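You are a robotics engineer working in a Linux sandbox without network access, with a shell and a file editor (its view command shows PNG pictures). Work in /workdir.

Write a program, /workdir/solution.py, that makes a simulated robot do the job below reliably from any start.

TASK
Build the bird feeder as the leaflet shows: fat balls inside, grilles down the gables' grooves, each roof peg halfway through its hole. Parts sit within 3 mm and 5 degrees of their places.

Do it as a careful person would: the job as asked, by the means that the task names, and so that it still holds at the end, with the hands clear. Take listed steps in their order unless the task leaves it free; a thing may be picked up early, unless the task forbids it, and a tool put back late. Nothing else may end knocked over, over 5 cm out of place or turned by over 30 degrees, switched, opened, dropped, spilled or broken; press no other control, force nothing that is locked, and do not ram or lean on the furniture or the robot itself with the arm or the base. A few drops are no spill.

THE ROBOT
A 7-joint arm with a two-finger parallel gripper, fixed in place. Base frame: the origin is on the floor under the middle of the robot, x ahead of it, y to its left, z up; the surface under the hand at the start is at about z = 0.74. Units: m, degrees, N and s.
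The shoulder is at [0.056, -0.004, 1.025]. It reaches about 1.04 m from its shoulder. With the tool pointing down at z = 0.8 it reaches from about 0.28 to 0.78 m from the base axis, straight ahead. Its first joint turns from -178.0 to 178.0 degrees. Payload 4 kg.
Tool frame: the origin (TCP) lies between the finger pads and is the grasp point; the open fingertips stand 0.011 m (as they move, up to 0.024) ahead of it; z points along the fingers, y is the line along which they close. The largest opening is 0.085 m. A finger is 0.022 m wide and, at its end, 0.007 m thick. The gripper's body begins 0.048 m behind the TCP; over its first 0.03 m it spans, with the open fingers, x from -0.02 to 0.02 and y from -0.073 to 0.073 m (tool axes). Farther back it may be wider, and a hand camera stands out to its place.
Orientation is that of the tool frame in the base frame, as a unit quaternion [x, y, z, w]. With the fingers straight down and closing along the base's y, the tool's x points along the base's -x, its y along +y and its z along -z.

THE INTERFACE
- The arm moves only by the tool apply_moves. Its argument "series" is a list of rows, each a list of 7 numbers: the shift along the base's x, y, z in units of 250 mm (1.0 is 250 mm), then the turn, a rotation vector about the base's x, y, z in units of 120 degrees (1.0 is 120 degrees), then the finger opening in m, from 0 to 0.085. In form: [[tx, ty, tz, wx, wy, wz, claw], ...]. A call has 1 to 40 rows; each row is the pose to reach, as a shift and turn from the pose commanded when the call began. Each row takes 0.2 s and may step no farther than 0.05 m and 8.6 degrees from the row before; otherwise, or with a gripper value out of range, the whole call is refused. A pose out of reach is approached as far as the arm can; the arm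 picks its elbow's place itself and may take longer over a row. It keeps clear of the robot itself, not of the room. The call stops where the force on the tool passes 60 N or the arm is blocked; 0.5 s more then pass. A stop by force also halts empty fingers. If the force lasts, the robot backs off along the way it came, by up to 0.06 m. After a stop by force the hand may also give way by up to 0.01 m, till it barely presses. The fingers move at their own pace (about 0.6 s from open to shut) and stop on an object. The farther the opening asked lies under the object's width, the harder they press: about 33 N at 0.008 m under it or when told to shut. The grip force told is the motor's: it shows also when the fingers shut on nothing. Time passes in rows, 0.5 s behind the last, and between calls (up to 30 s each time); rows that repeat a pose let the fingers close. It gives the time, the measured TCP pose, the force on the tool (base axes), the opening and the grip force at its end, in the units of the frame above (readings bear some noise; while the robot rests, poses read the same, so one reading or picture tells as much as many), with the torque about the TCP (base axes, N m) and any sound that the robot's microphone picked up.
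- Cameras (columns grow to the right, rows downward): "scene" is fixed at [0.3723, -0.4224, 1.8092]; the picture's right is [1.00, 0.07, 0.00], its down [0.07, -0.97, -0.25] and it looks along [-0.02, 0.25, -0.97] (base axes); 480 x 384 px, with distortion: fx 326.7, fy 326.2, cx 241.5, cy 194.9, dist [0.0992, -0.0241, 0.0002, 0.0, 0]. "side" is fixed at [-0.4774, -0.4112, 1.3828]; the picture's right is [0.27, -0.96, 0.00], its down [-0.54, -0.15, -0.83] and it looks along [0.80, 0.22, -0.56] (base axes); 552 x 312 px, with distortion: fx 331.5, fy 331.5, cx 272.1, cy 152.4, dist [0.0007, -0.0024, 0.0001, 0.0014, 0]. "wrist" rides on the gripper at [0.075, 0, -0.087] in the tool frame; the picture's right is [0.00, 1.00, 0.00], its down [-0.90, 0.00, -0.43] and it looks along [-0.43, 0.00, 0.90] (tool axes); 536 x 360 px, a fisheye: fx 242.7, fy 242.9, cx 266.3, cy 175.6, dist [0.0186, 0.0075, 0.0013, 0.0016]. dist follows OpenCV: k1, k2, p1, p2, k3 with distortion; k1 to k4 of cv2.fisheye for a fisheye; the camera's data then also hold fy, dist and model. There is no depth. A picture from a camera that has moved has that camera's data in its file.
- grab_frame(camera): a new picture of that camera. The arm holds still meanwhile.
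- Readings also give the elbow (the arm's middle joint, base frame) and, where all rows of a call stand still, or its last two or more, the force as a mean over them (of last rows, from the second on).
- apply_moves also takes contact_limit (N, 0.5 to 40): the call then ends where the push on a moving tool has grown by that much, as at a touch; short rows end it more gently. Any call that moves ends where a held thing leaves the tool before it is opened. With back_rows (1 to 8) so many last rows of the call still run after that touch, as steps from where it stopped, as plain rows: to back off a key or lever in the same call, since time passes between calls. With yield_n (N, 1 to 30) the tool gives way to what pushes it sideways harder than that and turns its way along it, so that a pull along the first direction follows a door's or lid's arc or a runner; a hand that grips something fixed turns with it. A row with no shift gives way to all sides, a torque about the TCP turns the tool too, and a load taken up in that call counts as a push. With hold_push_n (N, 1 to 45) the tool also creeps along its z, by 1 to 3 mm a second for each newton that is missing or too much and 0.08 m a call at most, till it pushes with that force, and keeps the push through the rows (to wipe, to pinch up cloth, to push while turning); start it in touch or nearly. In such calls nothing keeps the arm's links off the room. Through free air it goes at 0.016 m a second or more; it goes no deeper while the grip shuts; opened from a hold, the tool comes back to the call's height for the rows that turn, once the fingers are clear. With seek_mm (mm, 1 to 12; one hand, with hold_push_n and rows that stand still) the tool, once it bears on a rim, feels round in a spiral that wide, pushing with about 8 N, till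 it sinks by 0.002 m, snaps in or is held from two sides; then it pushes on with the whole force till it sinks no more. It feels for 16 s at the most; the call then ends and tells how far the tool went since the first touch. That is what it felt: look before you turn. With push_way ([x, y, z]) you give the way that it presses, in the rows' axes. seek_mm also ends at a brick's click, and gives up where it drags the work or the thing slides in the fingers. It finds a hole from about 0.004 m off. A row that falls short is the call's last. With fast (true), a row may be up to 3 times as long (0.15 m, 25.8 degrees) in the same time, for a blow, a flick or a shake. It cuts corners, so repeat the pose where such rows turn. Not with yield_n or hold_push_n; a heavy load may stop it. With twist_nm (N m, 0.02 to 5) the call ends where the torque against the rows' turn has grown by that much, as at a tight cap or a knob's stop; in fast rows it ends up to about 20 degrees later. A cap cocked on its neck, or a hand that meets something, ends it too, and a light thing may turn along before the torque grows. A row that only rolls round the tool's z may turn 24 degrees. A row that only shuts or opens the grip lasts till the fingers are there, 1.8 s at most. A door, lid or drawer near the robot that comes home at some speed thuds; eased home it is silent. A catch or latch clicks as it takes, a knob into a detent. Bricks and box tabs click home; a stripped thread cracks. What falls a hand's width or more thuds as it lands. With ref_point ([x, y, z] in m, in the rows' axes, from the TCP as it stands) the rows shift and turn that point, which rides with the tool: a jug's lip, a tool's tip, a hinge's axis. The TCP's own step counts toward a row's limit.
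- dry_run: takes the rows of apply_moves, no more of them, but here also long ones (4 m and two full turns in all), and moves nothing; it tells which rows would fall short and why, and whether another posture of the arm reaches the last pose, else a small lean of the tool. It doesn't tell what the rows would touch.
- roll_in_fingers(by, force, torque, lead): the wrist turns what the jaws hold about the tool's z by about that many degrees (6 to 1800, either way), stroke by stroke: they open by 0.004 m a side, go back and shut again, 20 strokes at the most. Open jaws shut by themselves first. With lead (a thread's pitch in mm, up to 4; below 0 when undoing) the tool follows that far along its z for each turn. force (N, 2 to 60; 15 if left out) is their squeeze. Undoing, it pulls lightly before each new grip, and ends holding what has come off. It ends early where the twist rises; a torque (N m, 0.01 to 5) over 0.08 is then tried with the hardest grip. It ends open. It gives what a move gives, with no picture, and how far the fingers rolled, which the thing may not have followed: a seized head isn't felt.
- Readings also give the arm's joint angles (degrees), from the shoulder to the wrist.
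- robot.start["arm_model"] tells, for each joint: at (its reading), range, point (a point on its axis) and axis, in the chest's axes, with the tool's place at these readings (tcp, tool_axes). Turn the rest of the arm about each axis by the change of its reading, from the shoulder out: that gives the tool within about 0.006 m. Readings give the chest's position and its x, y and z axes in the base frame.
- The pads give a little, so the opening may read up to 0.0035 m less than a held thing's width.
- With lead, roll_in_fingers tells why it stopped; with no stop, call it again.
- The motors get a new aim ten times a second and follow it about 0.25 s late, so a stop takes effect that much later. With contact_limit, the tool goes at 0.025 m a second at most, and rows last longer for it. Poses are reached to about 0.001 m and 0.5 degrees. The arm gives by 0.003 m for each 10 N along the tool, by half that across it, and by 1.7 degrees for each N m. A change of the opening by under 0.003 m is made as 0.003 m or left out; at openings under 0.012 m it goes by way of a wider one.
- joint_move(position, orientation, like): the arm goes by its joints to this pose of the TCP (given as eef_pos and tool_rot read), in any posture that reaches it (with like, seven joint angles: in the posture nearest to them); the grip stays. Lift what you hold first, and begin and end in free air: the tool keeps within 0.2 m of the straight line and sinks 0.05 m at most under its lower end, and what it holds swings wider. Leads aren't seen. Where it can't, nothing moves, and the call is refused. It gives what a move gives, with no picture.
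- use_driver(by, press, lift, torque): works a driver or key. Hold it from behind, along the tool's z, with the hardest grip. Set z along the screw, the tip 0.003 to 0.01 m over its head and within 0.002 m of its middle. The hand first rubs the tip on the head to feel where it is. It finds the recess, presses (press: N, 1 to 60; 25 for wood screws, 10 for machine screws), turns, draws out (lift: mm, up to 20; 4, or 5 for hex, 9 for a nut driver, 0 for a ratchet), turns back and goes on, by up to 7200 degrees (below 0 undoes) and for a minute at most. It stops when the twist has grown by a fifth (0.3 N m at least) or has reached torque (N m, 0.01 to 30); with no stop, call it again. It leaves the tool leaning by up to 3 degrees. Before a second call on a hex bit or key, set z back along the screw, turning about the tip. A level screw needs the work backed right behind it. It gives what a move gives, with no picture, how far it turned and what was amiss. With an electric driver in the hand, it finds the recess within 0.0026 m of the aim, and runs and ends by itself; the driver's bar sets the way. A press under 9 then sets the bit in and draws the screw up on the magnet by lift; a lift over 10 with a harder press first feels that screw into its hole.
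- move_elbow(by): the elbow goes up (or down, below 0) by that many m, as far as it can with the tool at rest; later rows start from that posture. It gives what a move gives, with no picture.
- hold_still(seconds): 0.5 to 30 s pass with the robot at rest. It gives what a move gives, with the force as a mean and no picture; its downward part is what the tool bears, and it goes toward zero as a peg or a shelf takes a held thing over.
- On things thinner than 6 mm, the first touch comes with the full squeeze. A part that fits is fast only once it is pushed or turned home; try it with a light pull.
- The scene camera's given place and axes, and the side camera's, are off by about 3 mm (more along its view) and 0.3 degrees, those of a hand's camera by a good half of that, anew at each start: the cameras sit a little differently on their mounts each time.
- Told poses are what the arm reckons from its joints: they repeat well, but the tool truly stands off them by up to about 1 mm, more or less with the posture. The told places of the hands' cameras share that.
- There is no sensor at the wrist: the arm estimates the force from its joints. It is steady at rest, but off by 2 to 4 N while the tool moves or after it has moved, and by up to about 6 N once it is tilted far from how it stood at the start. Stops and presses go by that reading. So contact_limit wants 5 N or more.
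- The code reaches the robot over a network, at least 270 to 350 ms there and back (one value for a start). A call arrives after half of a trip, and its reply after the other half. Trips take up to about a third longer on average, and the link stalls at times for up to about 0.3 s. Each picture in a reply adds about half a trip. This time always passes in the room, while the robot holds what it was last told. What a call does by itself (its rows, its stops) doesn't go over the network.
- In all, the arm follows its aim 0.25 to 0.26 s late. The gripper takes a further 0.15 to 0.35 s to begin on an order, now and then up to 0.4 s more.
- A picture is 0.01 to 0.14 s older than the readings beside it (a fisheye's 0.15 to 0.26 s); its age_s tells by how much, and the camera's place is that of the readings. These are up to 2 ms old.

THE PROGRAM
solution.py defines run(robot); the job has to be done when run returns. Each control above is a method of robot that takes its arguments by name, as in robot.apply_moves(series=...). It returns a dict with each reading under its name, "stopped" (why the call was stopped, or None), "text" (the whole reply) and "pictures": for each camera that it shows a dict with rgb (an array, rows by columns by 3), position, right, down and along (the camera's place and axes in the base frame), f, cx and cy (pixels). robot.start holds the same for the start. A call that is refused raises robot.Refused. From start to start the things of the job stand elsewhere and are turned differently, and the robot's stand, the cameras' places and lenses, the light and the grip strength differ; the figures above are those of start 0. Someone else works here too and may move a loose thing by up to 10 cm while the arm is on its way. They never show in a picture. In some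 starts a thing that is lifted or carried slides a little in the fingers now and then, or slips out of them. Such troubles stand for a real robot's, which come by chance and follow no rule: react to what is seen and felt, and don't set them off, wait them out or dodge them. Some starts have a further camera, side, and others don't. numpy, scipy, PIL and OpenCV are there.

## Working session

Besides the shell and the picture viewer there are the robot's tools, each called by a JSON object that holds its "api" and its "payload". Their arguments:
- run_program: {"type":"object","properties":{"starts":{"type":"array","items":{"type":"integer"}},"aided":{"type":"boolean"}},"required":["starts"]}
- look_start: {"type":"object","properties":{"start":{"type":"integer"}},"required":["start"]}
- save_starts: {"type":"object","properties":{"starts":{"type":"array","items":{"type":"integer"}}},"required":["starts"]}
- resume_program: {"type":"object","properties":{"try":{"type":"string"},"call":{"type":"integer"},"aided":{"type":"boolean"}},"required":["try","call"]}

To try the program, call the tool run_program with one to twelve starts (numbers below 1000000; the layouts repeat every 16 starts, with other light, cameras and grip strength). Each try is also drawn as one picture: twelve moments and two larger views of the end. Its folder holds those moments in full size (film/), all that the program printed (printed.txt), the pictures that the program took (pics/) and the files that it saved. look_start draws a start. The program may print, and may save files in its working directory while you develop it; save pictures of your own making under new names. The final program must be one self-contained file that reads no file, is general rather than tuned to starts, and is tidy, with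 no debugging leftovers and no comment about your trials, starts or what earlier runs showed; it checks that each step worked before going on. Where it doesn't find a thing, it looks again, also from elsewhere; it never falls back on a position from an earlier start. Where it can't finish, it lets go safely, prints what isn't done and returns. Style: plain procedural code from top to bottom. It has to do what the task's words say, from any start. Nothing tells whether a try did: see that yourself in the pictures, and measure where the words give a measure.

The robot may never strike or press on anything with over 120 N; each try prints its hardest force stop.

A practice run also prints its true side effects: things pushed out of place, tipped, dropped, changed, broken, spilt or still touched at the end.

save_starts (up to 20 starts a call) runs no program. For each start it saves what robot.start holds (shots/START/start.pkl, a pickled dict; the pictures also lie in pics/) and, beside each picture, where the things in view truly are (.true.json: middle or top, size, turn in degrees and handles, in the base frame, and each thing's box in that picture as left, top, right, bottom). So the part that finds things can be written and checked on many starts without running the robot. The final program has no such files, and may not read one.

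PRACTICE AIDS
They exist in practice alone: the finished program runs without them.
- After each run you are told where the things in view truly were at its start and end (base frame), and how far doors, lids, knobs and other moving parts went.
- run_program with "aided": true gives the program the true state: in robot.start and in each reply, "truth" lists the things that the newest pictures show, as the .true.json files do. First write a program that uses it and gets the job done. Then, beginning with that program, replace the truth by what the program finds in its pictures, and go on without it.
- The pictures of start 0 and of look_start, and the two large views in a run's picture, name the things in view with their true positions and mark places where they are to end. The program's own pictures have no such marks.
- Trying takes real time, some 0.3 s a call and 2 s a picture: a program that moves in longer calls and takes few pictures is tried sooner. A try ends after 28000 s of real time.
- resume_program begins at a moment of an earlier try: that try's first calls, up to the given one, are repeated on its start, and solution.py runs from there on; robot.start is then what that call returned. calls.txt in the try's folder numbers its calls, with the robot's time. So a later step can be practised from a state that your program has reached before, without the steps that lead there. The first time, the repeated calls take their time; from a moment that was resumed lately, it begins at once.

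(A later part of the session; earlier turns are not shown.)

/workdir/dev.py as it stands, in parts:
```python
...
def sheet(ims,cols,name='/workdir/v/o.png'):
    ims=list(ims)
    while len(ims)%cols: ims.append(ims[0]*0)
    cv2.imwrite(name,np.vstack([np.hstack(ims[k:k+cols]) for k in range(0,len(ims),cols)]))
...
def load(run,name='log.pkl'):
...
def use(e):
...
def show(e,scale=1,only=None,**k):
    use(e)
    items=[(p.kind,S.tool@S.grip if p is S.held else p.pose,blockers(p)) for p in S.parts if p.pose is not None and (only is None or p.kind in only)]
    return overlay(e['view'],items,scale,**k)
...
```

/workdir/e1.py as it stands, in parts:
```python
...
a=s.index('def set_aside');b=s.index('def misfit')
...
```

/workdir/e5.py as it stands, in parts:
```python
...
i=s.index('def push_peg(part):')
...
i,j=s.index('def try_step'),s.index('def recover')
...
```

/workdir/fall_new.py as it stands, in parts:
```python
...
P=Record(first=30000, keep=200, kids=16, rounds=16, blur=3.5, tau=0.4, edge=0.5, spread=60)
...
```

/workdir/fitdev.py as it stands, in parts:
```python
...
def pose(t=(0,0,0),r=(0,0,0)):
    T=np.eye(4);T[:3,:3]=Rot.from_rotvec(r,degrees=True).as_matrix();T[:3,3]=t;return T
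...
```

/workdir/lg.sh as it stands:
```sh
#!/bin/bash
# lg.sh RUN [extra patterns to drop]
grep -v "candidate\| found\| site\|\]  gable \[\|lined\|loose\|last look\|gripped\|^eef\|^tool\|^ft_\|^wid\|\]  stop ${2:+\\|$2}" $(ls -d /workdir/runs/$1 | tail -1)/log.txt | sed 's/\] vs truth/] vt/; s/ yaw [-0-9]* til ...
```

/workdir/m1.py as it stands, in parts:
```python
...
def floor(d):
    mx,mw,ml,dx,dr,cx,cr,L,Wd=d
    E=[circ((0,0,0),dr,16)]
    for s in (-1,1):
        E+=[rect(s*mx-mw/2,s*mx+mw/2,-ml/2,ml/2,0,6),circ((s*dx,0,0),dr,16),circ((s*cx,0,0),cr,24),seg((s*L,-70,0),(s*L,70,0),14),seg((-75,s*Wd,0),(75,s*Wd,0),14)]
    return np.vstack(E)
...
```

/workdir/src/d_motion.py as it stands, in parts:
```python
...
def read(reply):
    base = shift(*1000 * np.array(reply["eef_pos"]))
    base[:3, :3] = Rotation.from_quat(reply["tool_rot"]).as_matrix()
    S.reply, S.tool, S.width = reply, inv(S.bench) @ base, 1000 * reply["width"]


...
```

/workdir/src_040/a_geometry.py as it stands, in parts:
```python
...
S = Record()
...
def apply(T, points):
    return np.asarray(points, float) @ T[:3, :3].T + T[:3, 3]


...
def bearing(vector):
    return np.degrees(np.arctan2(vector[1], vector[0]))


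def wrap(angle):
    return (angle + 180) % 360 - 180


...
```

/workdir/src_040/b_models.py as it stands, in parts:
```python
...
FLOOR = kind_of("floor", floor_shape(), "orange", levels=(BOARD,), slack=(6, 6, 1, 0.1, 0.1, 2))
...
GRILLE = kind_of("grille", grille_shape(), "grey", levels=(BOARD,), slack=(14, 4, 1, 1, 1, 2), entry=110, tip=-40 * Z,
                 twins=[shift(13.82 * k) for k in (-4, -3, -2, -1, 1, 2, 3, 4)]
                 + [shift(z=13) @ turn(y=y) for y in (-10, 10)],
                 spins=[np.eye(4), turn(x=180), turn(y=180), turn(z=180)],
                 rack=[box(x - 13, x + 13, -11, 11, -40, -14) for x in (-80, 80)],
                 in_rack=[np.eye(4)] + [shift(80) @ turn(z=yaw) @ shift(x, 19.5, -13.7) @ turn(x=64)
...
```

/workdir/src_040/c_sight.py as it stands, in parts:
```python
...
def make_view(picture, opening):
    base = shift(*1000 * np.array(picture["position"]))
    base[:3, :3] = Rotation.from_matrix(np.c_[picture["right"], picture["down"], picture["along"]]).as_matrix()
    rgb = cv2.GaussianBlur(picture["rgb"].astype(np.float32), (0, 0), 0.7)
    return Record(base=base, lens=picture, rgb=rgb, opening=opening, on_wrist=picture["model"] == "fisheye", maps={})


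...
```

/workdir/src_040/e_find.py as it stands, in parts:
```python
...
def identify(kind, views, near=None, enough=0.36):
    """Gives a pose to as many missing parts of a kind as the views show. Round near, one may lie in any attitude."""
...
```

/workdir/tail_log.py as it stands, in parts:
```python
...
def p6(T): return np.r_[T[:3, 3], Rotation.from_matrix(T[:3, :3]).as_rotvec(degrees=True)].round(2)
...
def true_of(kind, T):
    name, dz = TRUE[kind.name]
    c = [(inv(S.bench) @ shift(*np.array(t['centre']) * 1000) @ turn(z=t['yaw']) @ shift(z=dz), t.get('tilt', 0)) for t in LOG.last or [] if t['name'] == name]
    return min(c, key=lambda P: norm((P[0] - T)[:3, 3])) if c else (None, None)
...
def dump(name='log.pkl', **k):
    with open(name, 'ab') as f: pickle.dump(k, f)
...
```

```bash
cd /workdir; for d in runs/041_*; do echo "$d $(grep -h 'DROP' $d/log.txt | cut -d' ' -f3-4 | tr '\n' ';') short $(grep -c ' short ' $d/log.txt) trouble $(grep -c TROUBLE $d/log.txt)"; done; ./lg.sh 041_start2309 "joints\|elbow\|swing\|swung\|off aim" | cut -c1-135 | sed -n '12,75p'
```

```text
runs/041_start2203 gable 0;grille 0; short 0 trouble 2
runs/041_start2300 gable 9;grille 0; short 0 trouble 2
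runs/041_start2301 gable 0;grille 0; short 0 trouble 8
runs/041_start2302 grille 1;grille 0; short 0 trouble 2
runs/041_start2303 gable 9;grille 1; short 0 trouble 6
runs/041_start2304 grille 0; short 0 trouble 1
runs/041_start2305 grille 0;grille 0; short 0 trouble 2
runs/041_start2306 grille 0; short 0 trouble 1
runs/041_start2307 gable 0;grille 3; short 0 trouble 2
runs/041_start2309 gable 9; short 0 trouble 10
runs/041_start2310 grille 10; short 0 trouble 17
runs/041_start2314 grille 0;grille 0; short 0 trouble 2
[63/21] grooves 34.89
[63/21] FITTED gable 0.5 0.3 TRUE [-87.7 0.4 -0.5] t 0 floor [0.3 0.2 0.]
[63/21] ===== gable [88. 0. 0.] call 63 real 343 cpu 46 clock 150.6
[69/23] located gable [-298.77 60.57 -5.79 -0.01 0. 179.89] 0.63 0.57 vs truth [0.8 -0.4 0.7] t 0
[69/23] grooves 26.82
[69/23] plan 1.8 [359.89 0. -0.] 40
[77/24]  !! None heard: thud [-3.1, -1.1, -2.4]
[77/24] DROP gable 9 19 [-63.25 23.03 324.5]
[77/24] TROUBLE forced drop
[94/29] located gable [-13.92 28.99 7.91 123.61 -7.25 124.31] 0.79 0.77 vs truth [73.8 28.6 8.4] t 0
[94/29] grooves 76.37
[94/29] plan 44.7 [173.48 31.68 -0.15] 40
[102/31] grip [-2.22 -0.03 -0.29 -0.03 -0.46 -0.03] 0.54 [-3.08 -0.17 0.57 0.27 -0.57 -0.14] 0.55 vs truth [-0.2 0.1 -0.5] t 0
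[104/32] grip [-2.44 -0.29 -0.78 -0. -0.68 0.06] 0.52 [-2.87 0.33 -0.21 -0.32 -0.71 -0.03] 0.52 vs truth [0.3 0.2 -0.8] t 0
[110/32] put 0 16.12 [0.49 0.22 16.15] [0.06 -0.08 0.15] [-0.2, -1.5, -1.3] True False
[114/32] put 1 16.02 [0.02 0.4 15.99] [0.1 0.1 0.08] [0.7, -3.0, 0.2] True False
[121/32] put 2 16.02 [-0.28 0.51 16.] [0.06 0.07 0.15] [0.7, -1.8, -0.4] True False
[125/32] put 3 16.02 [0.09 -0.06 16.] [0.06 0.07 0.15] [2.3, 0.6, -0.2] True False
[128/32] put 4 16.12 [0.05 -0.36 16.1] [0.06 0.07 0.15] [-0.2, 1.1, 0.0] True False
[131/33] grip [-2.56 -0.28 -0.96 0.01 -0.82 0.06] 0.52 [-4.57 -0.31 -1.46 0.41 -1.74 -0.16] 0.53 vs truth [0.7 -0.1 -0.1] t 0
[137/33] put 5 16.05 [-0.43 0.37 15.98] [0.11 0.24 0.1] [1.2, -1.0, 1.3] True False
[144/33] put 6 16.15 [-0.84 0.3 16.11] [-0. 0.13 0.13] [0.8, -1.7, 0.0] True False
[148/33] put 7 16.15 [0.07 0.46 16.11] [-0. 0.13 0.13] [0.6, -1.8, 0.6] True False
[155/33] put 8 16.05 [0.4 0.48 15.98] [0.03 0.24 0.24] [0.6, -1.0, -2.4] True False
[162/33] put 9 16.15 [0. 0.32 16.07] [0.03 0.24 0.24] [2.4, -0.6, -0.7] True False
[165/34] grip [-2.61 -0.16 -1.14 -0.02 -0.88 0.04] 0.51 [-3.48 -0.16 -0.36 -0.01 -1.03 -0.] 0.51 vs truth [0.1 0.1 -0.1] t 0
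[171/34] put 10 16.12 [-0.73 -0.25 16.02] [-0. 0.31 0.22] [0.7, -1.8, 1.2] True False
[177/34] put 11 16.32 [-0.02 0.16 16.24] [0.04 0.27 0.15] [0.5, -2.9, 0.0] True False
[184/34] put 12 16.12 [-0.02 -0.55 16.02] [-0. 0.31 0.22] [1.2, -1.9, 1.0] True False
[188/34] put 13 16.42 [0.1 0.32 16.33] [-0. 0.31 0.22] [-0.1, -2.1, 2.1] True False
[195/34] put 14 16.12 [-0.6 0.19 16.08] [0.03 0.13 0.15] [2.2, -1.1, 0.2] True False
[198/35] grip [-2.47 -0.26 -1.71 -0. -1.01 0.11] 0.5 [-3. -0.11 -1.33 -0.11 -1.13 0.15] 0.5 vs truth [0.5 0.1 0.3] t 0
[204/35] put 15 16.48 [0.2 0.01 16.46] [0. 0.08 -0.02] [0.9, 0.2, 0.7] True False
[208/35] put 16 16.49 [0.05 -0.15 16.47] [0.1 0.04 0.13] [1.2, -0.5, 0.0] True False
[215/35] put 17 16.28 [0.08 0.28 16.29] [0.03 -0.03 0.09] [2.4, 0.2, 0.7] True False
[216/35] TROUBLE the gable doesn't go in
[230/37] located gable [-12.7 29.03 7.71 123.73 -7.13 124.56] 0.78 0.81 vs truth [75. 28.6 8.2] t 0
[230/37] grooves 76.26
[230/37] plan 44.3 [173.76 31.63 -0.29] 40
[239/39] grip [-2.15 -0.05 -0.67 -0.02 -0.59 0.04] 0.53 [-2.67 0.11 -0.24 -0.3 -0.69 0.17] 0.53 vs truth [-0.2 0. 0.] t 0
[241/40] grip [-2.29 -0.19 -1.26 -0.03 -0.81 0.07] 0.52 [-2.69 0.15 -0.83 -0.21 -0.86 0.02] 0.53 vs truth [-0.1 0.3 0.1] t 0
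[243/40] put 0 16.86 [0.34 -0.43 16.8] [-0.01 0.2 -0.09] [2.3, 0.1, 0.3] True False
[247/40] put 1 16.66 [0.2 0.01 16.58] [-0.05 0.24 -0.02] [1.5, -2.0, -1.4] True False
[254/40] put 2 17.06 [-0.31 0.86 17.] [-0.01 0.2 -0.09] [1.9, -3.2, -1.2] True False
[260/40] put 3 16.96 [-0.42 0.16 16.91] [0.02 0.17 0.02] [1.2, -0.8, -0.6] True False
[265/40] put 4 16.86 [0.63 -0.53 16.78] [-0.05 0.24 -0.02] [0.9, -2.9, -1.5] True False
[268/41] grip [-2.3 -0.43 -1.35 0.03 -0.83 0.15] 0.51 [-2.77 -0.12 -0.92 -0.13 -0.91 0.12] 0.51 vs truth [0.1 -0.4 0.7] t 0
[270/41] put 5 16.61 [0.78 -0.58 16.56] [0.16 0.15 -0.04] [0.3, -1.9, -0.5] True False
[277/41] put 6 16.81 [0.57 0.17 16.78] [0.09 0.08 -0.08] [1.0, -1.0, -2.7] True False
[280/41] put 7 16.91 [0.09 -0.58 16.91] [0.16 0.01 -0.04] [0.8, -1.2, -0.2] True False
[283/41] put 8 16.71 [0.52 -0.44 16.69] [0.09 0.08 -0.08] [0.1, 1.6, 0.2] True False
[290/41] put 9 16.81 [0.42 0.59 16.78] [0.09 0.08 -0.08] [0.6, -1.1, -0.1] True False
[293/42] grip [-2.51 -0.39 -1.6 0.02 -1.01 0.16] 0.52 [-4.63 -0.72 -2.29 0.08 -2.03 0.28] 0.52 vs truth [-0.3 -0.2 -0.] t 0
[299/42] put 10 16.72 [0.15 0.23 16.63] [0.09 0.25 -0.1] [0.2, -1.8, -1.4] True False
[304/42] put 11 16.92 [-0.13 0.02 16.83] [0.09 0.25 -0.1] [1.0, -1.7, -1.2] True False
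[310/42] put 12 16.72 [-0.13 0.23 16.63] [0.09 0.25 -0.1] [1.4, 0.1, -0.2] True False
[315/42] put 13 16.72 [-0.31 -0.1 16.63] [0.09 0.25 -0.1] [0.7, -1.2, -0.6] True False
[322/42] put 14 16.82 [-0.72 -0.36 16.77] [0.12 0.14 0.01] [2.5, -0.8, -2.6] True False
[325/43] grip [-2.85 -0.37 -2.01 0.03 -1.25 0.13] 0.51 [-3.33 -0.27 -1.63 -0.08 -1.34 0.16] 0.51 vs truth [0.1 0.2 0.5] t 0
[331/43] put 15 16.62 [-0.61 -0.31 16.72] [0.17 -0.27 0.08] [1.1, -0.4, -1.5] True False
[338/43] put 16 16.63 [-0.38 0.64 16.7] [-0.04 -0.2 -0.04] [0.7, -1.6, -1.3] True False
[345/43] put 17 16.62 [0.14 -0.02 16.69] [0.1 -0.2 0.04] [1.5, -0.6, -1.6] True False
[346/43] TROUBLE the gable doesn't go in
[362/45] located gable [-12.52 28.11 7.82 123.68 -7.31 124.9] 0.78 0.82 vs truth [75.2 27.7 8.3] t 0
```

```bash
cd /workdir; ./lg.sh 041_start2310 "joints\|elbow\|swing\|swung\|off aim" | cut -c1-125 | sed -n '/DROP grille/,$p' | head -70
```

```text
[101/32] DROP grille 10 24 [-155.79 -4.06 218.1]
[101/32] TROUBLE forced drop
[152/52] located grille [-273.73 -87.97 15.76 0.01 0.01 -0.16] 0.59 0.56 vs truth [-0. 1.5 -0.2] t 0
[152/52] plan 1.8 [359.84 -0.01 0.01] 20
[163/55] grip [-0. -0.07 -0. -0.06 -0. 0.14] 0.67 [-0. -0.07 -0. -0.06 -0. 0.14] 0 vs truth [1.2 0.3 -0.5] t 1
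[165/56] grip [-0. -0.04 -0. -0.05 -0. 0.13] 0.59 [-0. -0.04 -0. -0.05 -0. 0.13] 0 vs truth [1.1 0.2 0.4] t 1
[175/57] put 0 0.56 [0.2 1.08 0.52] [0.18 -0.09 -0.14] [0.7, -1.2, 1.5] False False
[182/59] located grille [-0.19 34.07 39.52 0.06 -0.03 -0.11] 0.63 0.57 vs truth [0.1 0.6 -0.5] t 0
[182/59] FITTED grille 1.7 0.0 TRUE [-0.3 33.4 40.] t 0 floor [-0.2 2.3 0.]
[182/59]  splay 0.4 ['vs truth [0.5 0.2 0.2] t 0', 'vs truth [0.6 0.6 0.7] t 0']
[182/59] ===== grille [0. -31. 40.] call 182 real 617 cpu 106 clock 439.4
[209/71] located grille [-265.77 59.57 -22.86 90.  -0.27 -0.28] 0.39 0.42 vs truth [-112.1 39.9 -31.9] t 41
[209/71] TROUBLE there is no way to grip the grille
[214/73] located grille [-258.07 59.06 -31.77 98.71 -5.3  7.51] 0.54 0.48 vs truth [-104.4 39.4 -40.8] t 41
[214/73] TROUBLE there is no way to grip the grille
[219/75] located grille [-261.9 65.8 -6.93 93.41 0.46 -0.45] 0.4 0.46 vs truth [-108.2 46.1 -15.9] t 41
[219/75] TROUBLE there is no way to grip the grille
[233/80] located grille [-58.04 82.86 16.49 -0.01 -0.  0.58] 0.33 0.43 vs truth [-57.7 49.4 -23.5] t 0
[233/80] TROUBLE the grille isn't where it was
[246/85] located grille [285.53 112.68 15.7 -5.7 -10.94 -4.47] 0.3 0.32 vs truth [285.8 79.2 -24.3] t 0
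[246/85] TROUBLE the grille isn't where it was
[324/115] located grille [264.62 -79.22 -32.43 89.49 -4.82 5.1] 0.79 0.61 vs truth [264.9 -112.7 -72.4] t 0
[324/115] TROUBLE there is no way to grip the grille
[416/153] located grille [261.22 -194.51 -12.04 -95.35 4.56 0.49] 0.35 0.41 vs truth [261.5 -228. -52.] t 0
[416/153] TROUBLE the grille isn't where it was
[723/279] FAILED grille Traceback (most recent call last):
 File "solution.py", line 1880, in real_run
 do_step(*LEAFLET[step])
 ~~~~~~~^^^^^^^^^^^^^^^^
 File "solution.py", line 1740, in do_step
 if try_step(kind, seat):
  ~~~~~~~~^^^^^^^^^^^^
 File "solution.py", line 1890, in try_step
 if time.time() - LOG.t0 > 1900: raise KeyError('time cap')
         ^^^^^^^^^^^^^^^^^^^^^^^^^^
KeyError: 'time cap'

[726/279] END real 1905 cpu 619 clock 2052.0
```

```bash
cd /workdir; grep "^\[\(10[0-9]\|110\|114\|131\)/" runs/041_start2309/log.txt | cut -c1-200; cat > t_x.py <<'E'
exec(open('dev.py').read())
L=load('041_start2309');L=[e for e in L if e['call'] in (92,94,96,102,104,131)]
print([e['call'] for e in L])
sheet([show(e,1) for e in L],3)
E
python t_x.py; sed -n '/^GABLE/,/^BALL/p' src/b_models.py; sed -n '/^def gable_shape/,/^def /p' src/b_models.py
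```

```text
[102/31] grip [-2.22 -0.03 -0.29 -0.03 -0.46 -0.03] 0.54 [-3.08 -0.17 0.57 0.27 -0.57 -0.14] 0.55 vs truth [-0.2 0.1 -0.5] yaw -180 tilt 0
[104/32] grip [-2.44 -0.29 -0.78 -0. -0.68 0.06] 0.52 [-2.87 0.33 -0.21 -0.32 -0.71 -0.03] 0.52 vs truth [0.3 0.2 -0.8] yaw 180 tilt 0
[104/32]  gable [0. 0. 0. 0. 0. 0.] 0.0
[109/32]  lined [0.86 0.11 17.89] [0.02 0.11 0.22]
[110/32]  stop stopped in row 5: the of 6 limit 6 [-0.2, -1.5, -1.3] [-0.15, 0.06, 0.3]
[110/32] put 0 16.12 [0.49 0.22 16.15] [0.06 -0.08 0.15] [-0.2, -1.5, -1.3] True False
[114/32]  stop stopped in row 5: the of 6 limit 6 [0.7, -3.0, 0.2] [0.29, 0.18, 0.22]
[114/32] put 1 16.02 [0.02 0.4 15.99] [0.1 0.1 0.08] [0.7, -3.0, 0.2] True False
[131/33] grip [-2.56 -0.28 -0.96 0.01 -0.82 0.06] 0.52 [-4.57 -0.31 -1.46 0.41 -1.74 -0.16] 0.53 vs truth [0.7 -0.1 -0.1] yaw -180 tilt 0
[131/33]  gable [0. 0. 0. 0. 0. 0.] 0.0
[94, 96, 102, 104, 131]
GABLE = kind_of("gable", gable_shape(), "green", levels=(BOARD,), slack=(6, 8, 2, 1, 1, 6), spins=[np.eye(4)],
                stands=tipped((0,), yaws=(0, 90)) + tipped((90,), (0, 90, 180, 270), (0, 180, 270)),
                regrasps=pinches(gable_shape(), 24, np.eye(4), [(0, 0, 124)], (6, 3))
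                + pinches(gable_shape(), 40, np.eye(4), [(0, 0, -13)], (6, 3), 25)
                + pinches(gable_shape(), 16, turn(z=90), [(0, 0, 128), *product([0], (-32, 32), (30, 60, 85))],
                          (12,), 20),
                rack=[box(-30, 30, -36, 36, -18, 0)], entry=17, tip=-17 * Z, sides=((180, 15), (360, 0)),
                grasps=[grasp((0, 0, 128), 24, 13, lean, 0, heading) for heading in (0, 180)
                        for lean in (0, -15, 15, 24, 32, 40)]
                + [grasp((0, 0, 121), 24, corner_depth(6.5, 90 - abs(lean)), lean, 20, heading) for heading in (0, 180)
                   for lean in (-90, -75, -58, -46, -34, 34, 46, 58, 75, 90)]
                + [grasp((0, 28 * side, 82), 16, 12, -side * way * lean, 25, 90 * way)
                   for side, way, lean in product((-1, 1), (-1, 1), (20, 34, 46, 58))])
BALL = kind_of("fat ball", shape([sphere(24.4, 150)]), "pale", hulls=[sphere(25.6, 40)], round_about="xyz",
def gable_shape():
    """Origin between the shoulders, grooves toward +x."""
    body = np.vstack([box(-7.9, 7.9, -44.7, 44.7, 0, 91.9), rectangle(-7.9, 7.9, -12, 12, 109.4)])
    crown = np.vstack([box(-7.9, 7.9, -11.7, 11.7, 109.4, 140), rectangle(-7.9, 7.9, -9.7, 9.7, 142)])
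    marks = [mark(ring((8 * s, 0, 125), 5.4, Y, Z, 12), s * X) for s in (-1, 1)]
    marks += [line((8, y, 0), (8, y, 96), X, X) for y in (-34, -28, 28, 34)]
    return shape([body, crown, box(-7.9, 7.9, -19.8, 19.8, -17, 0)], marks)


def grille_shape():
```

View /workdir/v/o.png

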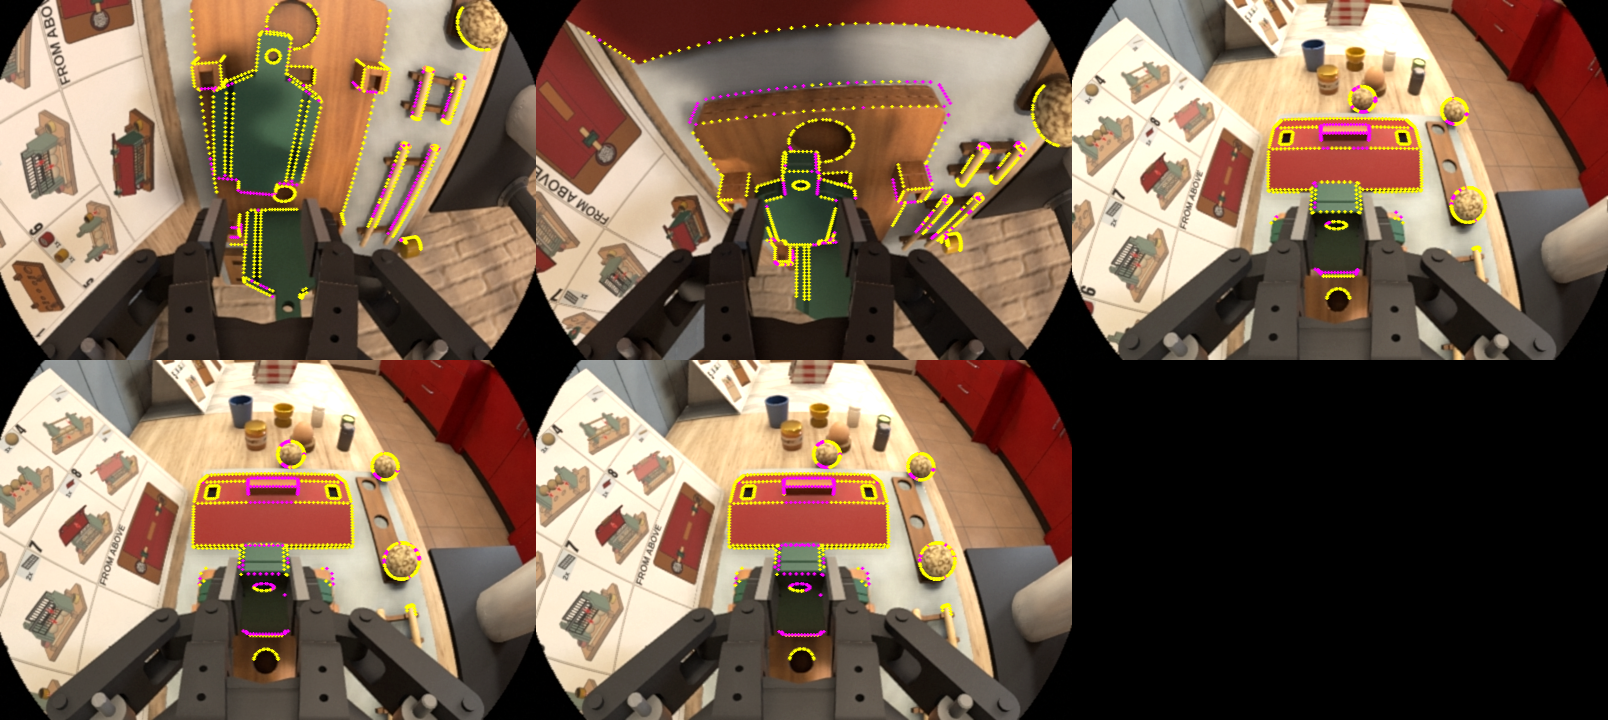

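```bash
cd /workdir; for s in 2203 2300 2301 2303 2307; do echo == $s; ./lg.sh 041_start$s "joints\|elbow\|swing\|swung\|off aim" | sed -n '/DROP gable/,/===== grille/p' | grep "plan\|stand\|put\|TROUBLE" | cut -c1-100; done; ./lg.sh 041_start2309 "joints" | grep "plan\|stand\|TROUBLE" | cut -c1-100; ls runs/041_start2309/film; python - <<'E'
import cv2,glob,numpy as np
F=sorted(glob.glob('/workdir/runs/041_start2309/film/*'))
ims=[cv2.imread(f) for f in F[2:8]];print([i.shape for i in ims])
ims=[cv2.resize(i,(533,426)) for i in ims]
cv2.imwrite('/workdir/v/o.png',np.vstack([np.hstack(ims[:3]),np.hstack(ims[3:])]))
E
```

```text
== 2203
[120/25] TROUBLE forced drop
[135/30] plan 1.8 [358.53 -0.  0.01] 40
[148/33] put 0 17.15 [0.11 -0.81 17.15] [0.28 -0.16 0.18] [-0.9, 3.0, 0.6] True False
[151/33] put 1 17.05 [0.19 -0.73 17.05] [0.2 -0.08 0.18] [-2.7, 1.6, -0.8] True False
[161/34] put 2 0.14 [-0.31 -0.84 0.15] [0.2 -0.08 0.1] [-2.0, 2.8, 1.2] False False
== 2300
[72/24] TROUBLE forced drop
[89/29] plan 50.8 [359.11 -55.66 0.11] 40
[106/32] put 0 17.59 [-0.02 -1.02 17.68] [0. -0.31 -0.18] [-1.5, 2.4, 2.3] True False
[113/32] put 1 17.29 [0.34 -0.75 17.38] [0.03 -0.33 -0.28] [-0.8, 2.0, 1.6] True False
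[120/32] put 2 17.39 [-0.1 -0.3 17.48] [0.03 -0.33 -0.28] [-0.8, 0.5, 2.3] True False
[127/32] put 3 17.59 [-0.11 0.34 17.68] [0. -0.31 -0.18] [-1.7, 1.1, 2.0] True False
[134/32] put 4 17.49 [0.42 -0.04 17.58] [0.03 -0.33 -0.28] [-1.3, 1.2, 2.3] True False
[140/33] put 5 17.65 [0.21 -0.35 17.61] [-0.19 0.15 -0.15] [-0.9, 0.8, 2.6] True False
[144/33] put 6 17.15 [-0.15 -0.29 17.18] [0.1 -0.09 -0.17] [-0.7, 0.7, 0.4] True False
[150/34] put 7 0.65 [0.23 0.12 0.7] [-0.05 -0.18 -0.18] [-1.6, 1.0, 2.9] False False
== 2301
[84/24] TROUBLE forced drop
[98/29] plan 7.0 [180.16 15. -0.] 40
[113/33] put 0 0.11 [-0.06 -0.07 0.11] [-0.05 -0.01 0.05] [1.8, -1.1, 1.0] False False
== 2303
[110/39] TROUBLE forced drop
[124/44] plan 1.8 [359.15 -0.05 0.01] 40
[141/47] put 0 16.94 [-0.51 -0.64 16.94] [-0.02 -0.17 -0.01] [-0.2, 1.5, -0.5] True False
[145/47] put 1 17.14 [-0.4 -0.17 17.14] [-0.02 -0.17 -0.01] [0.9, 1.0, -1.0] True False
[155/48] put 2 0.04 [0.23 -0.32 0.04] [0.03 -0.06 -0.01] [0.5, 0.3, -1.2] False False
== 2307
[71/24] TROUBLE forced drop
[85/29] plan 7.0 [180.48 15. -0.] 40
[101/32] put 0 17.54 [-0.53 -0.55 17.53] [0.29 -0.07 -0.] [-2.2, -1.3, -0.1] True False
[108/33] put 1 0.64 [0.46 -0.55 0.64] [0.08 0.02 0.03] [-1.2, 1.0, -0.6] False False
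[38/15] plan 1.8 [359.78 0.01 0.] 40
[69/23] plan 1.8 [359.89 0. -0.] 40
[77/24] TROUBLE forced drop
[94/29] plan 44.7 [173.48 31.68 -0.15] 40
[216/35] TROUBLE the gable doesn't go in
[230/37] plan 44.3 [173.76 31.63 -0.29] 40
[346/43] TROUBLE the gable doesn't go in
[362/45] plan 42.9 [173.9 31.47 -0.54] 40
[480/51] TROUBLE the gable doesn't go in
[500/53] plan 43.3 [173.81 31.49 0.07] 40
[607/59] TROUBLE the gable doesn't go in
[619/61] plan 43.6 [174.05 31.54 -0.3] 40
[739/67] TROUBLE the gable doesn't go in
[759/69] plan 43.8 [174.06 31.56 0.01] 40
[872/75] TROUBLE the gable doesn't go in
[892/77] plan 44.9 [174.12 31.71 -0.05] 40
[1007/83] TROUBLE the gable doesn't go in
[1019/85] plan 44.0 [173.86 31.67 -0.1] 40
[1145/91] TROUBLE the gable doesn't go in
[1165/93] plan 43.2 [174.08 31.49 -0.42] 40
[1287/99] TROUBLE the gable doesn't go in
00_0s.png
01_56s.png
02_125s.png
03_205s.png
04_318s.png
05_490s.png
06_673s.png
07_924s.png
08_1139s.png
09_1400s.png
10_1636s.png
11_1934s.png
[(400, 640, 3), (400, 640, 3), (400, 640, 3), (400, 640, 3), (400, 640, 3), (400, 640, 3)]
```

View /workdir/v/o.png

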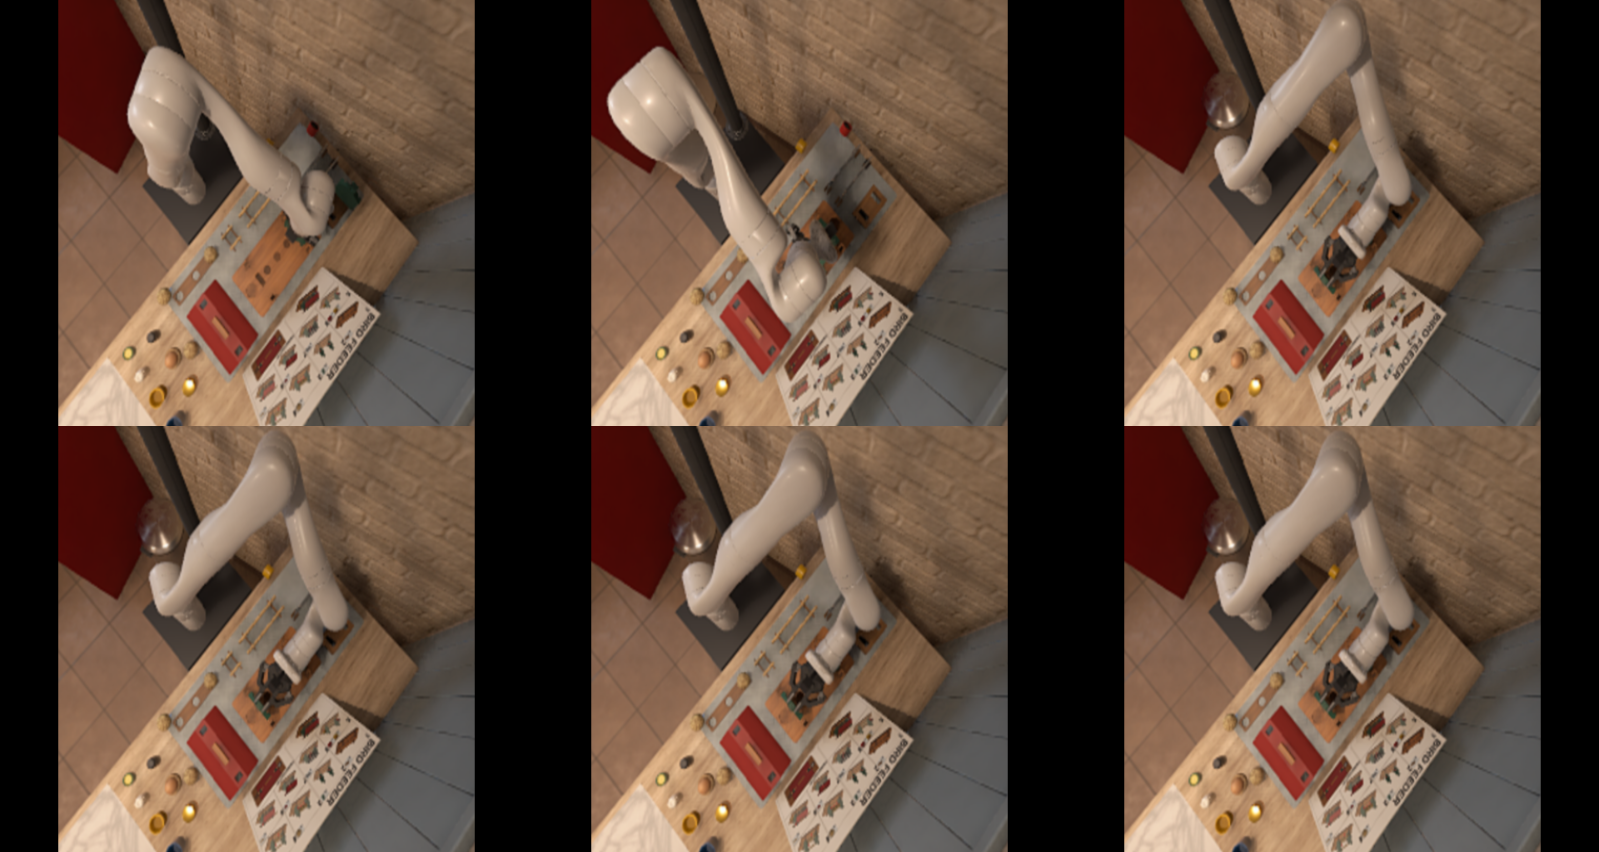

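```bash
cd /workdir; cat > t_x.py <<'E'
exec(open('dev.py').read())
for run in ('041_start2309','041_start2300'):
  L=[e for e in load(run) if e['held'] is not None and e['parts'][e['held']][0]=='gable' and e['call']>80]
  R=[]
  for e in L:
    use(e);P=S.tool@S.grip
    t=min([t for t in e['truth'] if t['name']=='green gable'],key=lambda t:norm(apply(inv(S.bench),np.array(t['centre'])*1000)-apply(P,62.5*Z)))
    c=apply(inv(S.bench),np.array(t['centre'])*1000)
    if P[2,3]<30: R.append(np.r_[c-apply(P,62.5*Z),t.get('tilt',-1),wrap(t['yaw']-bearing(S.bench[:3,0])),np.degrees(P[:2,2]),c[:2]])
  print(run,t,p6(S.floor.pose),true_of(FLOOR,np.eye(4))[0][:3,3]);print(np.array(R)[:14]);print(np.mean(R,0))
print(sorted({t.get('tilt') for e in load('038_start2210') for t in e['truth'] or [] if 'tilt' in t})[:6])
E
python t_x.py
```

```text
041_start2309 {'name': 'green gable', 'centre': [0.433, -0.016, 0.86], 'size': [0.016, 0.09, 0.159], 'yaw': -90.0, 'tilt': 0, 'foot_top_z': [0.781, 0.94]} [ 1.65 -0.59  0.15  0.06 -0.1  -0.31] [0.29 0.16 0.  ]
[[ 0.62 -0.21  1.05  0.   -0.16 -0.29  0.   90.28 -1.09]
 [ 0.4  -0.21  0.31  0.   -0.16  0.   -0.08 89.28 -1.09]
 [ 0.88 -0.39  0.32  0.   -0.16  0.14 -0.09 90.28 -1.09]
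 [-0.02 -0.46  0.27  0.   -0.16  0.21 -0.13 89.28 -1.09]
 [ 0.52 -0.02  0.46  0.   -0.16 -0.2  -0.02 90.28 -1.09]
 [ 0.98  0.23 -0.26  0.   -0.16  0.21 -0.08 90.28 -1.09]
 [ 0.73  0.28  0.01  0.   -0.16 -0.03 -0.15 90.28 -1.09]
 [ 0.45 -0.39 -0.34  0.   -0.16  0.15 -0.15 90.28 -1.09]
 [ 0.6  -0.43 -0.37  0.   -1.16 -0.18 -0.21 90.28 -1.09]
 [ 0.82 -0.57  0.14  0.   -0.16 -0.02 -0.23 90.28 -1.09]
 [ 0.78 -0.49  0.13  0.   -0.16 -0.27 -0.19 90.28 -1.09]
 [ 0.75  0.29  0.01  0.   -0.16 -0.06 -0.24 90.28 -1.09]
 [ 0.48 -0.34  0.5   0.   -0.16  0.13  0.13 90.28 -1.09]
 [ 0.62 -0.34 -0.12  0.   -0.16 -0.2  -0.23 90.28 -1.09]]
[ 0.73 -0.1   0.06  0.06 -0.24 -0.01 -0.11 90.48 -1.37]
041_start2300 {'name': 'green gable', 'centre': [0.369, -0.388, 0.849], 'size': [0.016, 0.09, 0.159], 'yaw': -135.0, 'tilt': 0, 'foot_top_z': [0.769, 0.929]} [ 2.26  0.74 -0.69  0.07 -0.02 -0.13] [2.32 1.53 0.  ]
[[-1.08 -0.34  0.68  1.   -0.12  0.13 -0.35 88.58 -0.06]
 [-1.64 -0.02  0.5   1.   -0.12 -0.29  0.03 88.58 -0.06]
 [-0.18  0.47 -0.12  0.   -0.12 -0.1  -0.15 90.    1.35]]
[-0.97  0.04  0.35  0.67 -0.12 -0.08 -0.16 89.06  0.41]
[0, 1, 2, 23, 24, 43]
```

```bash
cd /workdir; cat > t_x.py <<'E'
exec(open('dev.py').read())
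L=[e for e in load('041_start2310') if 100<e['call']<125][:6]
print([e['call'] for e in L]);use(L[0])
print([t for t in L[0]['truth'] if 'grille' in t['name']])
sheet([show(e,1,only=[GRILLE]) for e in L],3)
E
python t_x.py; grep "^\[1[01][0-9]/" runs/041_start2310/log.txt | cut -c1-140 | head -30; sed -n '/^def fallen_places/,/^def [a-z_]*(/p' src/c_sight.py; sed -n '/^GRILLE/,/^ROOF/p' src/b_models.py
```

```text
[105, 107, 109, 112, 114, 116]
[{'name': 'wire grille', 'centre': [0.553, -0.159, 0.785], 'size': [0.168, 0.004, 0.08], 'yaw': 135.0, 'tilt': 41, 'foot_top_z': [0.752, 0.817]}, {'name': 'wire grille', 'centre': [0.561, 0.003, 0.792], 'size': [0.168, 0.004, 0.08], 'yaw': -135.0, 'tilt': 0, 'foot_top_z': [0.752, 0.832]}]
[101/32]  !! None heard: thud [1.2, -0.9, -0.2]
[101/32] DROP grille 10 24 [-155.79 -4.06 218.1]
[101/32] TROUBLE forced drop
[109/35]  candidate grille [-167.54 -19.14 3.74 1.36 1.29 97.05] 1.0 0.37 True
[109/35]  candidate grille [-118.87 166.22 40.1 -3.92 -3.94 79.27] 0.95 0.51 False
[109/35]  candidate grille [-108.81 217.43 40.63 -2.61 -5.21 79.59] 0.87 0.55 False
[109/35]  candidate grille [-176.29 26.85 4.18 -0.29 -1.98 92.63] 0.83 0.36 True
[109/35]  candidate grille [-110.28 211.72 40.36 -4.25 -3.25 79.56] 0.8 0.52 False
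[109/35]  candidate grille [-178.17 98.54 3.18 -1.42 -1.46 89.07] 0.79 0.35 False
[109/35]  candidate grille [-179.92 43.72 13.28 0.45 -2.63 89.48] 0.78 0.37 True
[109/35]  candidate grille [-60.59 -176.12 -3.03 47.04 55.84 133.55] 1.0 0.25 False
[109/35]  candidate grille [-120.07 -161.18 3.63 -24.7 97.79 -44.47] 0.97 0.28 False
[109/35]  candidate grille [-48.69 -210.31 -6.02 -36.77 -129.33 50.71] 0.96 0.32 False
[109/35]  candidate grille [-88.25 -146.95 70.79 -101.44 -12.47 145.] 0.95 0.2 True
[109/35]  candidate grille [-101.93 -158.96 10.7  0.99 102.96 -0.24] 0.95 0.25 False
[109/35]  candidate grille [-44.36 -178.33 8.9 126.89 -43.04 -24.19] 0.94 0.29 True
[109/35]  candidate grille [-148.82 -129.11 2.18 -83.01 10.27 147.09] 0.94 0.24 False
[109/35]  candidate grille [-247.51 -133.44 15.19 -0.29 1.11 -2.72] 1.0 0.16 True
[109/35]  candidate grille [-291.46 -37.7 15.94 1.09 0.05 4.12] 1.0 0.23 True
def fallen_places(kind, views, known, near):
    """Poses in any attitude round a place that agree with the views, the best first: the fittest of many are bred."""
    random, count = np.random.default_rng(S.searches), 30000
    skin = GRILLE_LINES if kind is GRILLE else skin_of(kind)
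    corners = kind.shape.points[::1 + len(kind.shape.points) // 30]
    images = [line_field(view) if kind is GRILLE else colour_map(view, kind.colour) - 0.4 for view in views]
    images = [(without(view, image, known).T * clear_of_hand(view).T).T.copy() for view, image in zip(views, images)]
    turns = (Rotation.from_rotvec(np.outer(random.uniform(0, 2 * np.pi, count), Z))
             * Rotation.create_group("O")[random.integers(24, size=count)]
             * Rotation.from_rotvec(random.normal(size=(count, 3)) * random.uniform(0, 0.5, (count, 1))))
    feet = np.c_[near[:2] + 65 * random.normal(size=(count, 2)), random.uniform(-30, 5, count)]
    for step in np.geomspace(1, 0.09, 17):
        poses = np.tile(np.eye(4), (len(feet), 1, 1))
        poses[:, :3, :3] = turns.as_matrix()
        poses[:, :3, 3] = feet - poses[:, :3, :3] @ corners.mean(axis=0) * (1, 1, 0)
        poses[:, 2, 3] = feet[:, 2].clip(TABLE, 60) - (corners @ poses[:, 2, :3].T).min(axis=0)
        scores = agreement(kind, skin, poses, views, images)
        best = np.arange(0, len(scores), 16) + scores.reshape(-1, 16).argmax(axis=1)
        best = np.argsort(-scores)[:200] if step == 1 else best
        parents = np.repeat(best, 16)
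        changes = step * random.normal(size=(len(parents), 6)) * (random.uniform(size=(len(parents), 6)) < 0.6)
        changes[::16] = 0
        turns, feet = turns[parents] * Rotation.from_rotvec(0.35 * changes[:, 3:]), feet[parents] + 16 * changes[:, :3]
    places = []
    for k in best[np.argsort(-scores[best])]:
        points = apply(poses[k], corners)
        gaps = [norm(points[:, None] - apply(T, corners), axis=2).min(axis=1).max() for _, T in places]
        if scores[k] > 0 and min(gaps, default=np.inf) > 20:
            places.append((scores[k], poses[k]))
    return places[:7]


def clutter(views, points):
GRILLE = kind_of("grille", grille_shape(), "grey", levels=(BOARD,), slack=(14, 4, 1, 1, 1, 2), entry=110, tip=-40 * Z,
                 twins=[shift(13.82 * k) for k in (-4, -3, -2, -1, 1, 2, 3, 4)]
                 + [shift(z=13) @ turn(y=y) for y in (-10, 10)],
                 spins=[np.eye(4), turn(x=180), turn(y=180), turn(z=180)],
                 rack=[box(x - 13, x + 13, -11, 11, -40, -14) for x in (-80, 80)],
                 in_rack=[np.eye(4)] + [shift(80) @ turn(z=yaw) @ shift(x, 19.5, -13.7) @ turn(x=64)
                                        for yaw in (0, 90, 180, 270) for x in (-30, 30)], stands=[],
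                 sides=((180, 15), (270, 25)), play=(0, 0.7, 0, 0.25, 0, 0.3), sliding=None, pecks=PECKS[:7],
                 lead_in=Record(corner=(-84, 0, -40), tilt=8, margin=7.5, push=1.5, depth=20, wiggle=1.6),
                 grasps=[grasp((28, 0, 36), 4, 22, lean) for lean in (0, 10)],
                 regrasps=[grasp((x, 0, 36), 4, 10, lean, 10 + abs(x) / 2) for x in range(-50, 51, 25)
                           for lean in (0, -22, 22, -45, 45)]
                 + [grasp((x, 0, 0), 80, corner_depth(2.5, lean), lean, 20 + abs(x) + abs(lean), side=turn(x=90))
                    for x in (-20, 0, 20) for lean in (0, -18, 18, -32, 32)])
ROOF = kind_of("roof", roof_shape(), "red", levels=(BOARD,), slack=(8, 8, 2, 2, 2, 5), entry=33,
```

View /workdir/v/o.png

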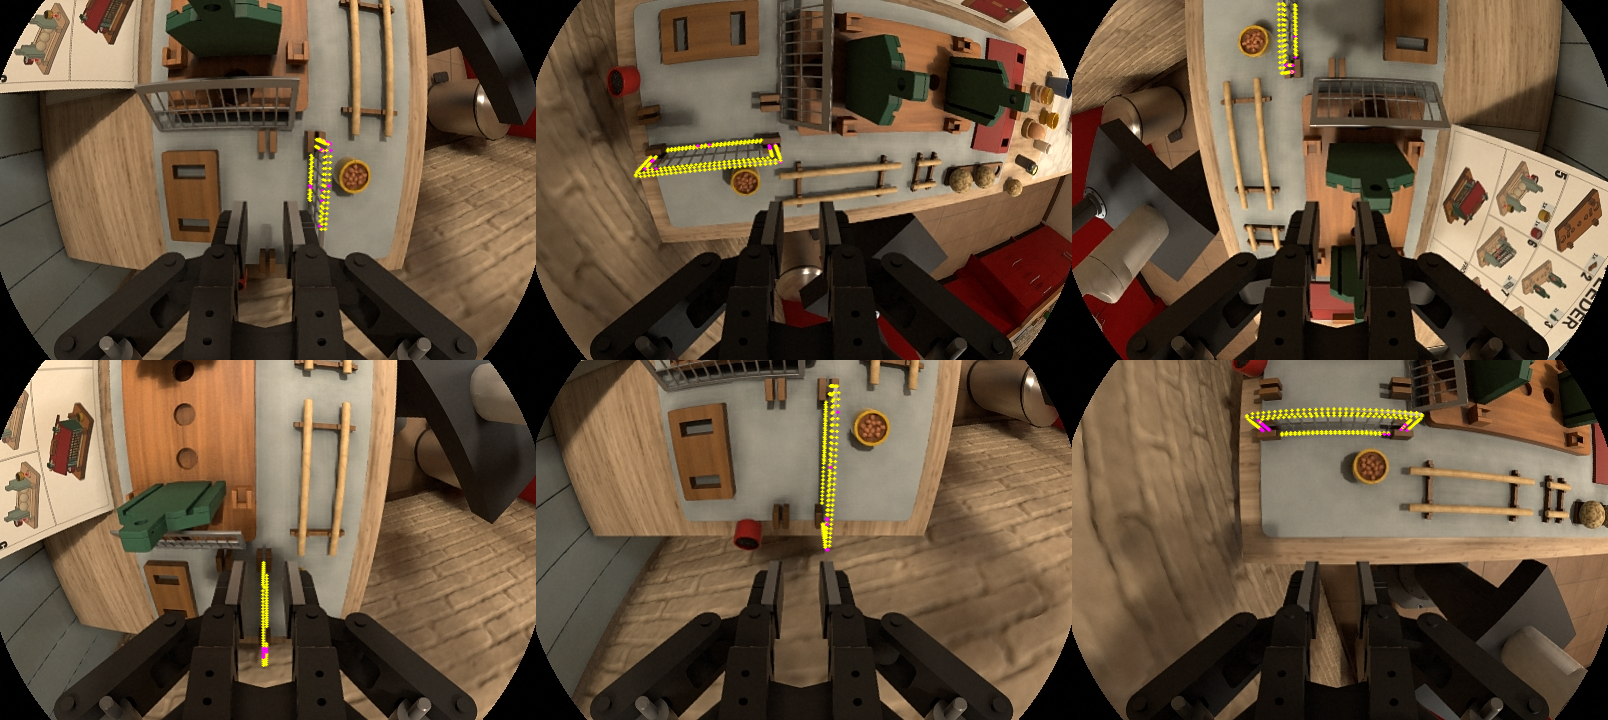

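```bash
cd /workdir; sed -n '/^def line_field/,/^def fallen_places/p' src/c_sight.py; cat t_gset.py; cat t_gs.py | head -30
```

```text
def line_field(view):
    """For each pixel, how the lines near it run, as a vector at twice their angle."""
    tone = cv2.GaussianBlur(np.log(view.rgb + 12), (0, 0), 0.5)
    gx, gy = cv2.Sobel(tone, -1, 1, 0) / 8, cv2.Sobel(tone, -1, 0, 1) / 8
    field = np.dstack([(gy * gy - gx * gx).sum(axis=2), -2 * (gx * gy).sum(axis=2)])
    return cv2.GaussianBlur(field / ((gx * gx + gy * gy).sum(axis=2)[..., None] + 0.05 ** 2), (0, 0), 3.5)


def agreement(kind, skin, poses, views, images):
    """For many poses at once: how well a part's outline covers its colour, or a grille's bars lie along lines."""
    R, total = poses[:, :3, :3].transpose(0, 2, 1), 0.0
    points, ways = skin[:, :3] @ R + poses[:, None, :3, 3], skin[:, 3:] @ R
    for view, image in zip(views, images):
        sight, (pixels, inside) = camera_of(view)[:3, 3] - points, project(view, points)
        distance, seen = norm(sight, axis=2), sample(image, pixels)
        if kind is GRILLE:
            u, v = np.moveaxis(project(view, points + ways)[0] - pixels, 2, 0)
            seen = (seen[..., 0] * (u * u - v * v) + seen[..., 1] * 2 * u * v) / (u * u + v * v + 1e-9)
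            weight = ramp(abs((sight * R[:, None, 1]).sum(axis=2)) / distance, 0, 0.5) * skin[:, 3:].sum(axis=1)
        else:
            weight = np.maximum(0, (sight * ways).sum(axis=2)) / distance * (300 / np.maximum(distance, 230)) ** 2
        total = total + (weight * inside * seen).mean(axis=1)
    return total / len(views)


def fallen_places(kind, views, known, near):
from dev import *
import re
out=[]
for d in sorted(glob.glob('runs/01[67]*')+glob.glob('runs/022*')):
    L=open(d+'/log.txt').read().split('\n')
    idx=[int(re.match(r'\[\d+/(\d+)\]',l).group(1)) for l in L if 'located grille' in l and 'tilt 0' in l and float(l.split('located grille [')[1].split()[0])<-200]
    if not idx: continue
    E=[]
    with open(d+'/log.pkl','rb') as f:
        while True:
            try: E.append(pickle.load(f))
            except EOFError: break
    for i in idx[:2]: out.append((d,E[i-2],E[i-1]))
pickle.dump(out,open('grille_set2.pkl','wb'));print(len(out))
from dev import *
E_=load('034_start2024')
by={e['call']:e for e in E_}
print(sorted(by)[95:132])
ims=[]
for c in sorted(by):
    e=by[c]
    if e['held'] is not None and e['parts'][e['held']][0]=='grille' and (c<392 or 515<c<523):
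        use(e)
        ims.append(label(show(e,1.5,only=[GRILLE]),str(c)))
        print(c, angles_of(e['tool']))
sheet(ims[:2]+ims[-4:],2)
```

```bash
cd /workdir; cat > t_fset.py <<'E'
from dev import *
import re
out=[]
for d in sorted(glob.glob('runs/0[234]*')):
    if not os.path.exists(d+'/log.txt'): continue
    L=open(d+'/log.txt').read().split('\n')
    idx=[(int(re.match(r'\[\d+/(\d+)\]',l).group(1)),np.array(l.split('[')[-1].rstrip(']').split(),float)) for l in L if 'DROP grille' in l]
    if not idx: continue
    E=[]
    with open(d+'/log.pkl','rb') as f:
        while len(E)<idx[-1][0]+3:
            try: E.append(pickle.load(f))
            except EOFError: break
    for i,p in idx:
        if len(E)>=i+3 and E[i].get('truth') and 'slots' in E[i]: out.append((d[5:],p,E[i:i+3]))
pickle.dump(out,open('fall_set.pkl','wb'));print(len(out))
E
python t_fset.py; cat > t_fs.py <<'E'
import sys
exec(open('dev.py').read())
C=[]
def note(*a):
    if 'candidate' in a[0]: C.append(a[2:])
for v in sys.argv[2:]: exec(open(v).read())
o=[];t0=time.time()
for d,p,E in pickle.load(open('fall_set.pkl','rb'))[int(sys.argv[1])::2]:
    use(E[2]);V=[]
    for e in E:
        q=dict(e['pic']);q['rgb']=cv2.imdecode(q['rgb'],1);V.append(make_view(q,e['width']))
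    S.searches=1;G=[g for g in S.parts if g.kind is GRILLE];lost=[g for g in G if g.pose is None]
    if len(lost)!=1: continue
    T=[(apply(inv(S.bench),np.array(t['centre'])*1000),t['tilt']) for e in E for t in e['truth'] if t['name']=='wire grille']
    T=[t for t in T if all(norm(t[0]-g.pose[:3,3])>10 for g in G if g.pose is not None)]
    if not T: continue
    c,tilt=T[-1];C.clear()
    identify(GRILLE,V,p-(0,0,40),0.52)
    P=lost[0].pose
    o.append(f"{d[:3]}_{d[9:]}:t{tilt}:"+('MISS' if P is None else 'ok' if norm(P[:3,3]-c)<15 else f'WRONG{norm(P[:3,3]-c):.0f}'))
print(len(o),sum(x.endswith('ok') for x in o),f'{time.time()-t0:.0f}s',' '.join(x for x in o if not x.endswith('ok')))
E
export OMP_NUM_THREADS=1 OPENBLAS_NUM_THREADS=1; python t_fs.py 0 & python t_fs.py 1; wait
```

```text
66
30 24 368s 026_706:t114:MISS 026_708:t3:MISS 028_812:t44:MISS 028_827:t44:MISS 038_2202:t11:MISS 041_2310:t41:MISS
33 27 398s 024_513:t12:MISS 026_704:t89:MISS 026_707:t120:MISS 038_2203:t23:MISS 041_2301:t10:MISS 041_2307:t37:WRONG135
```

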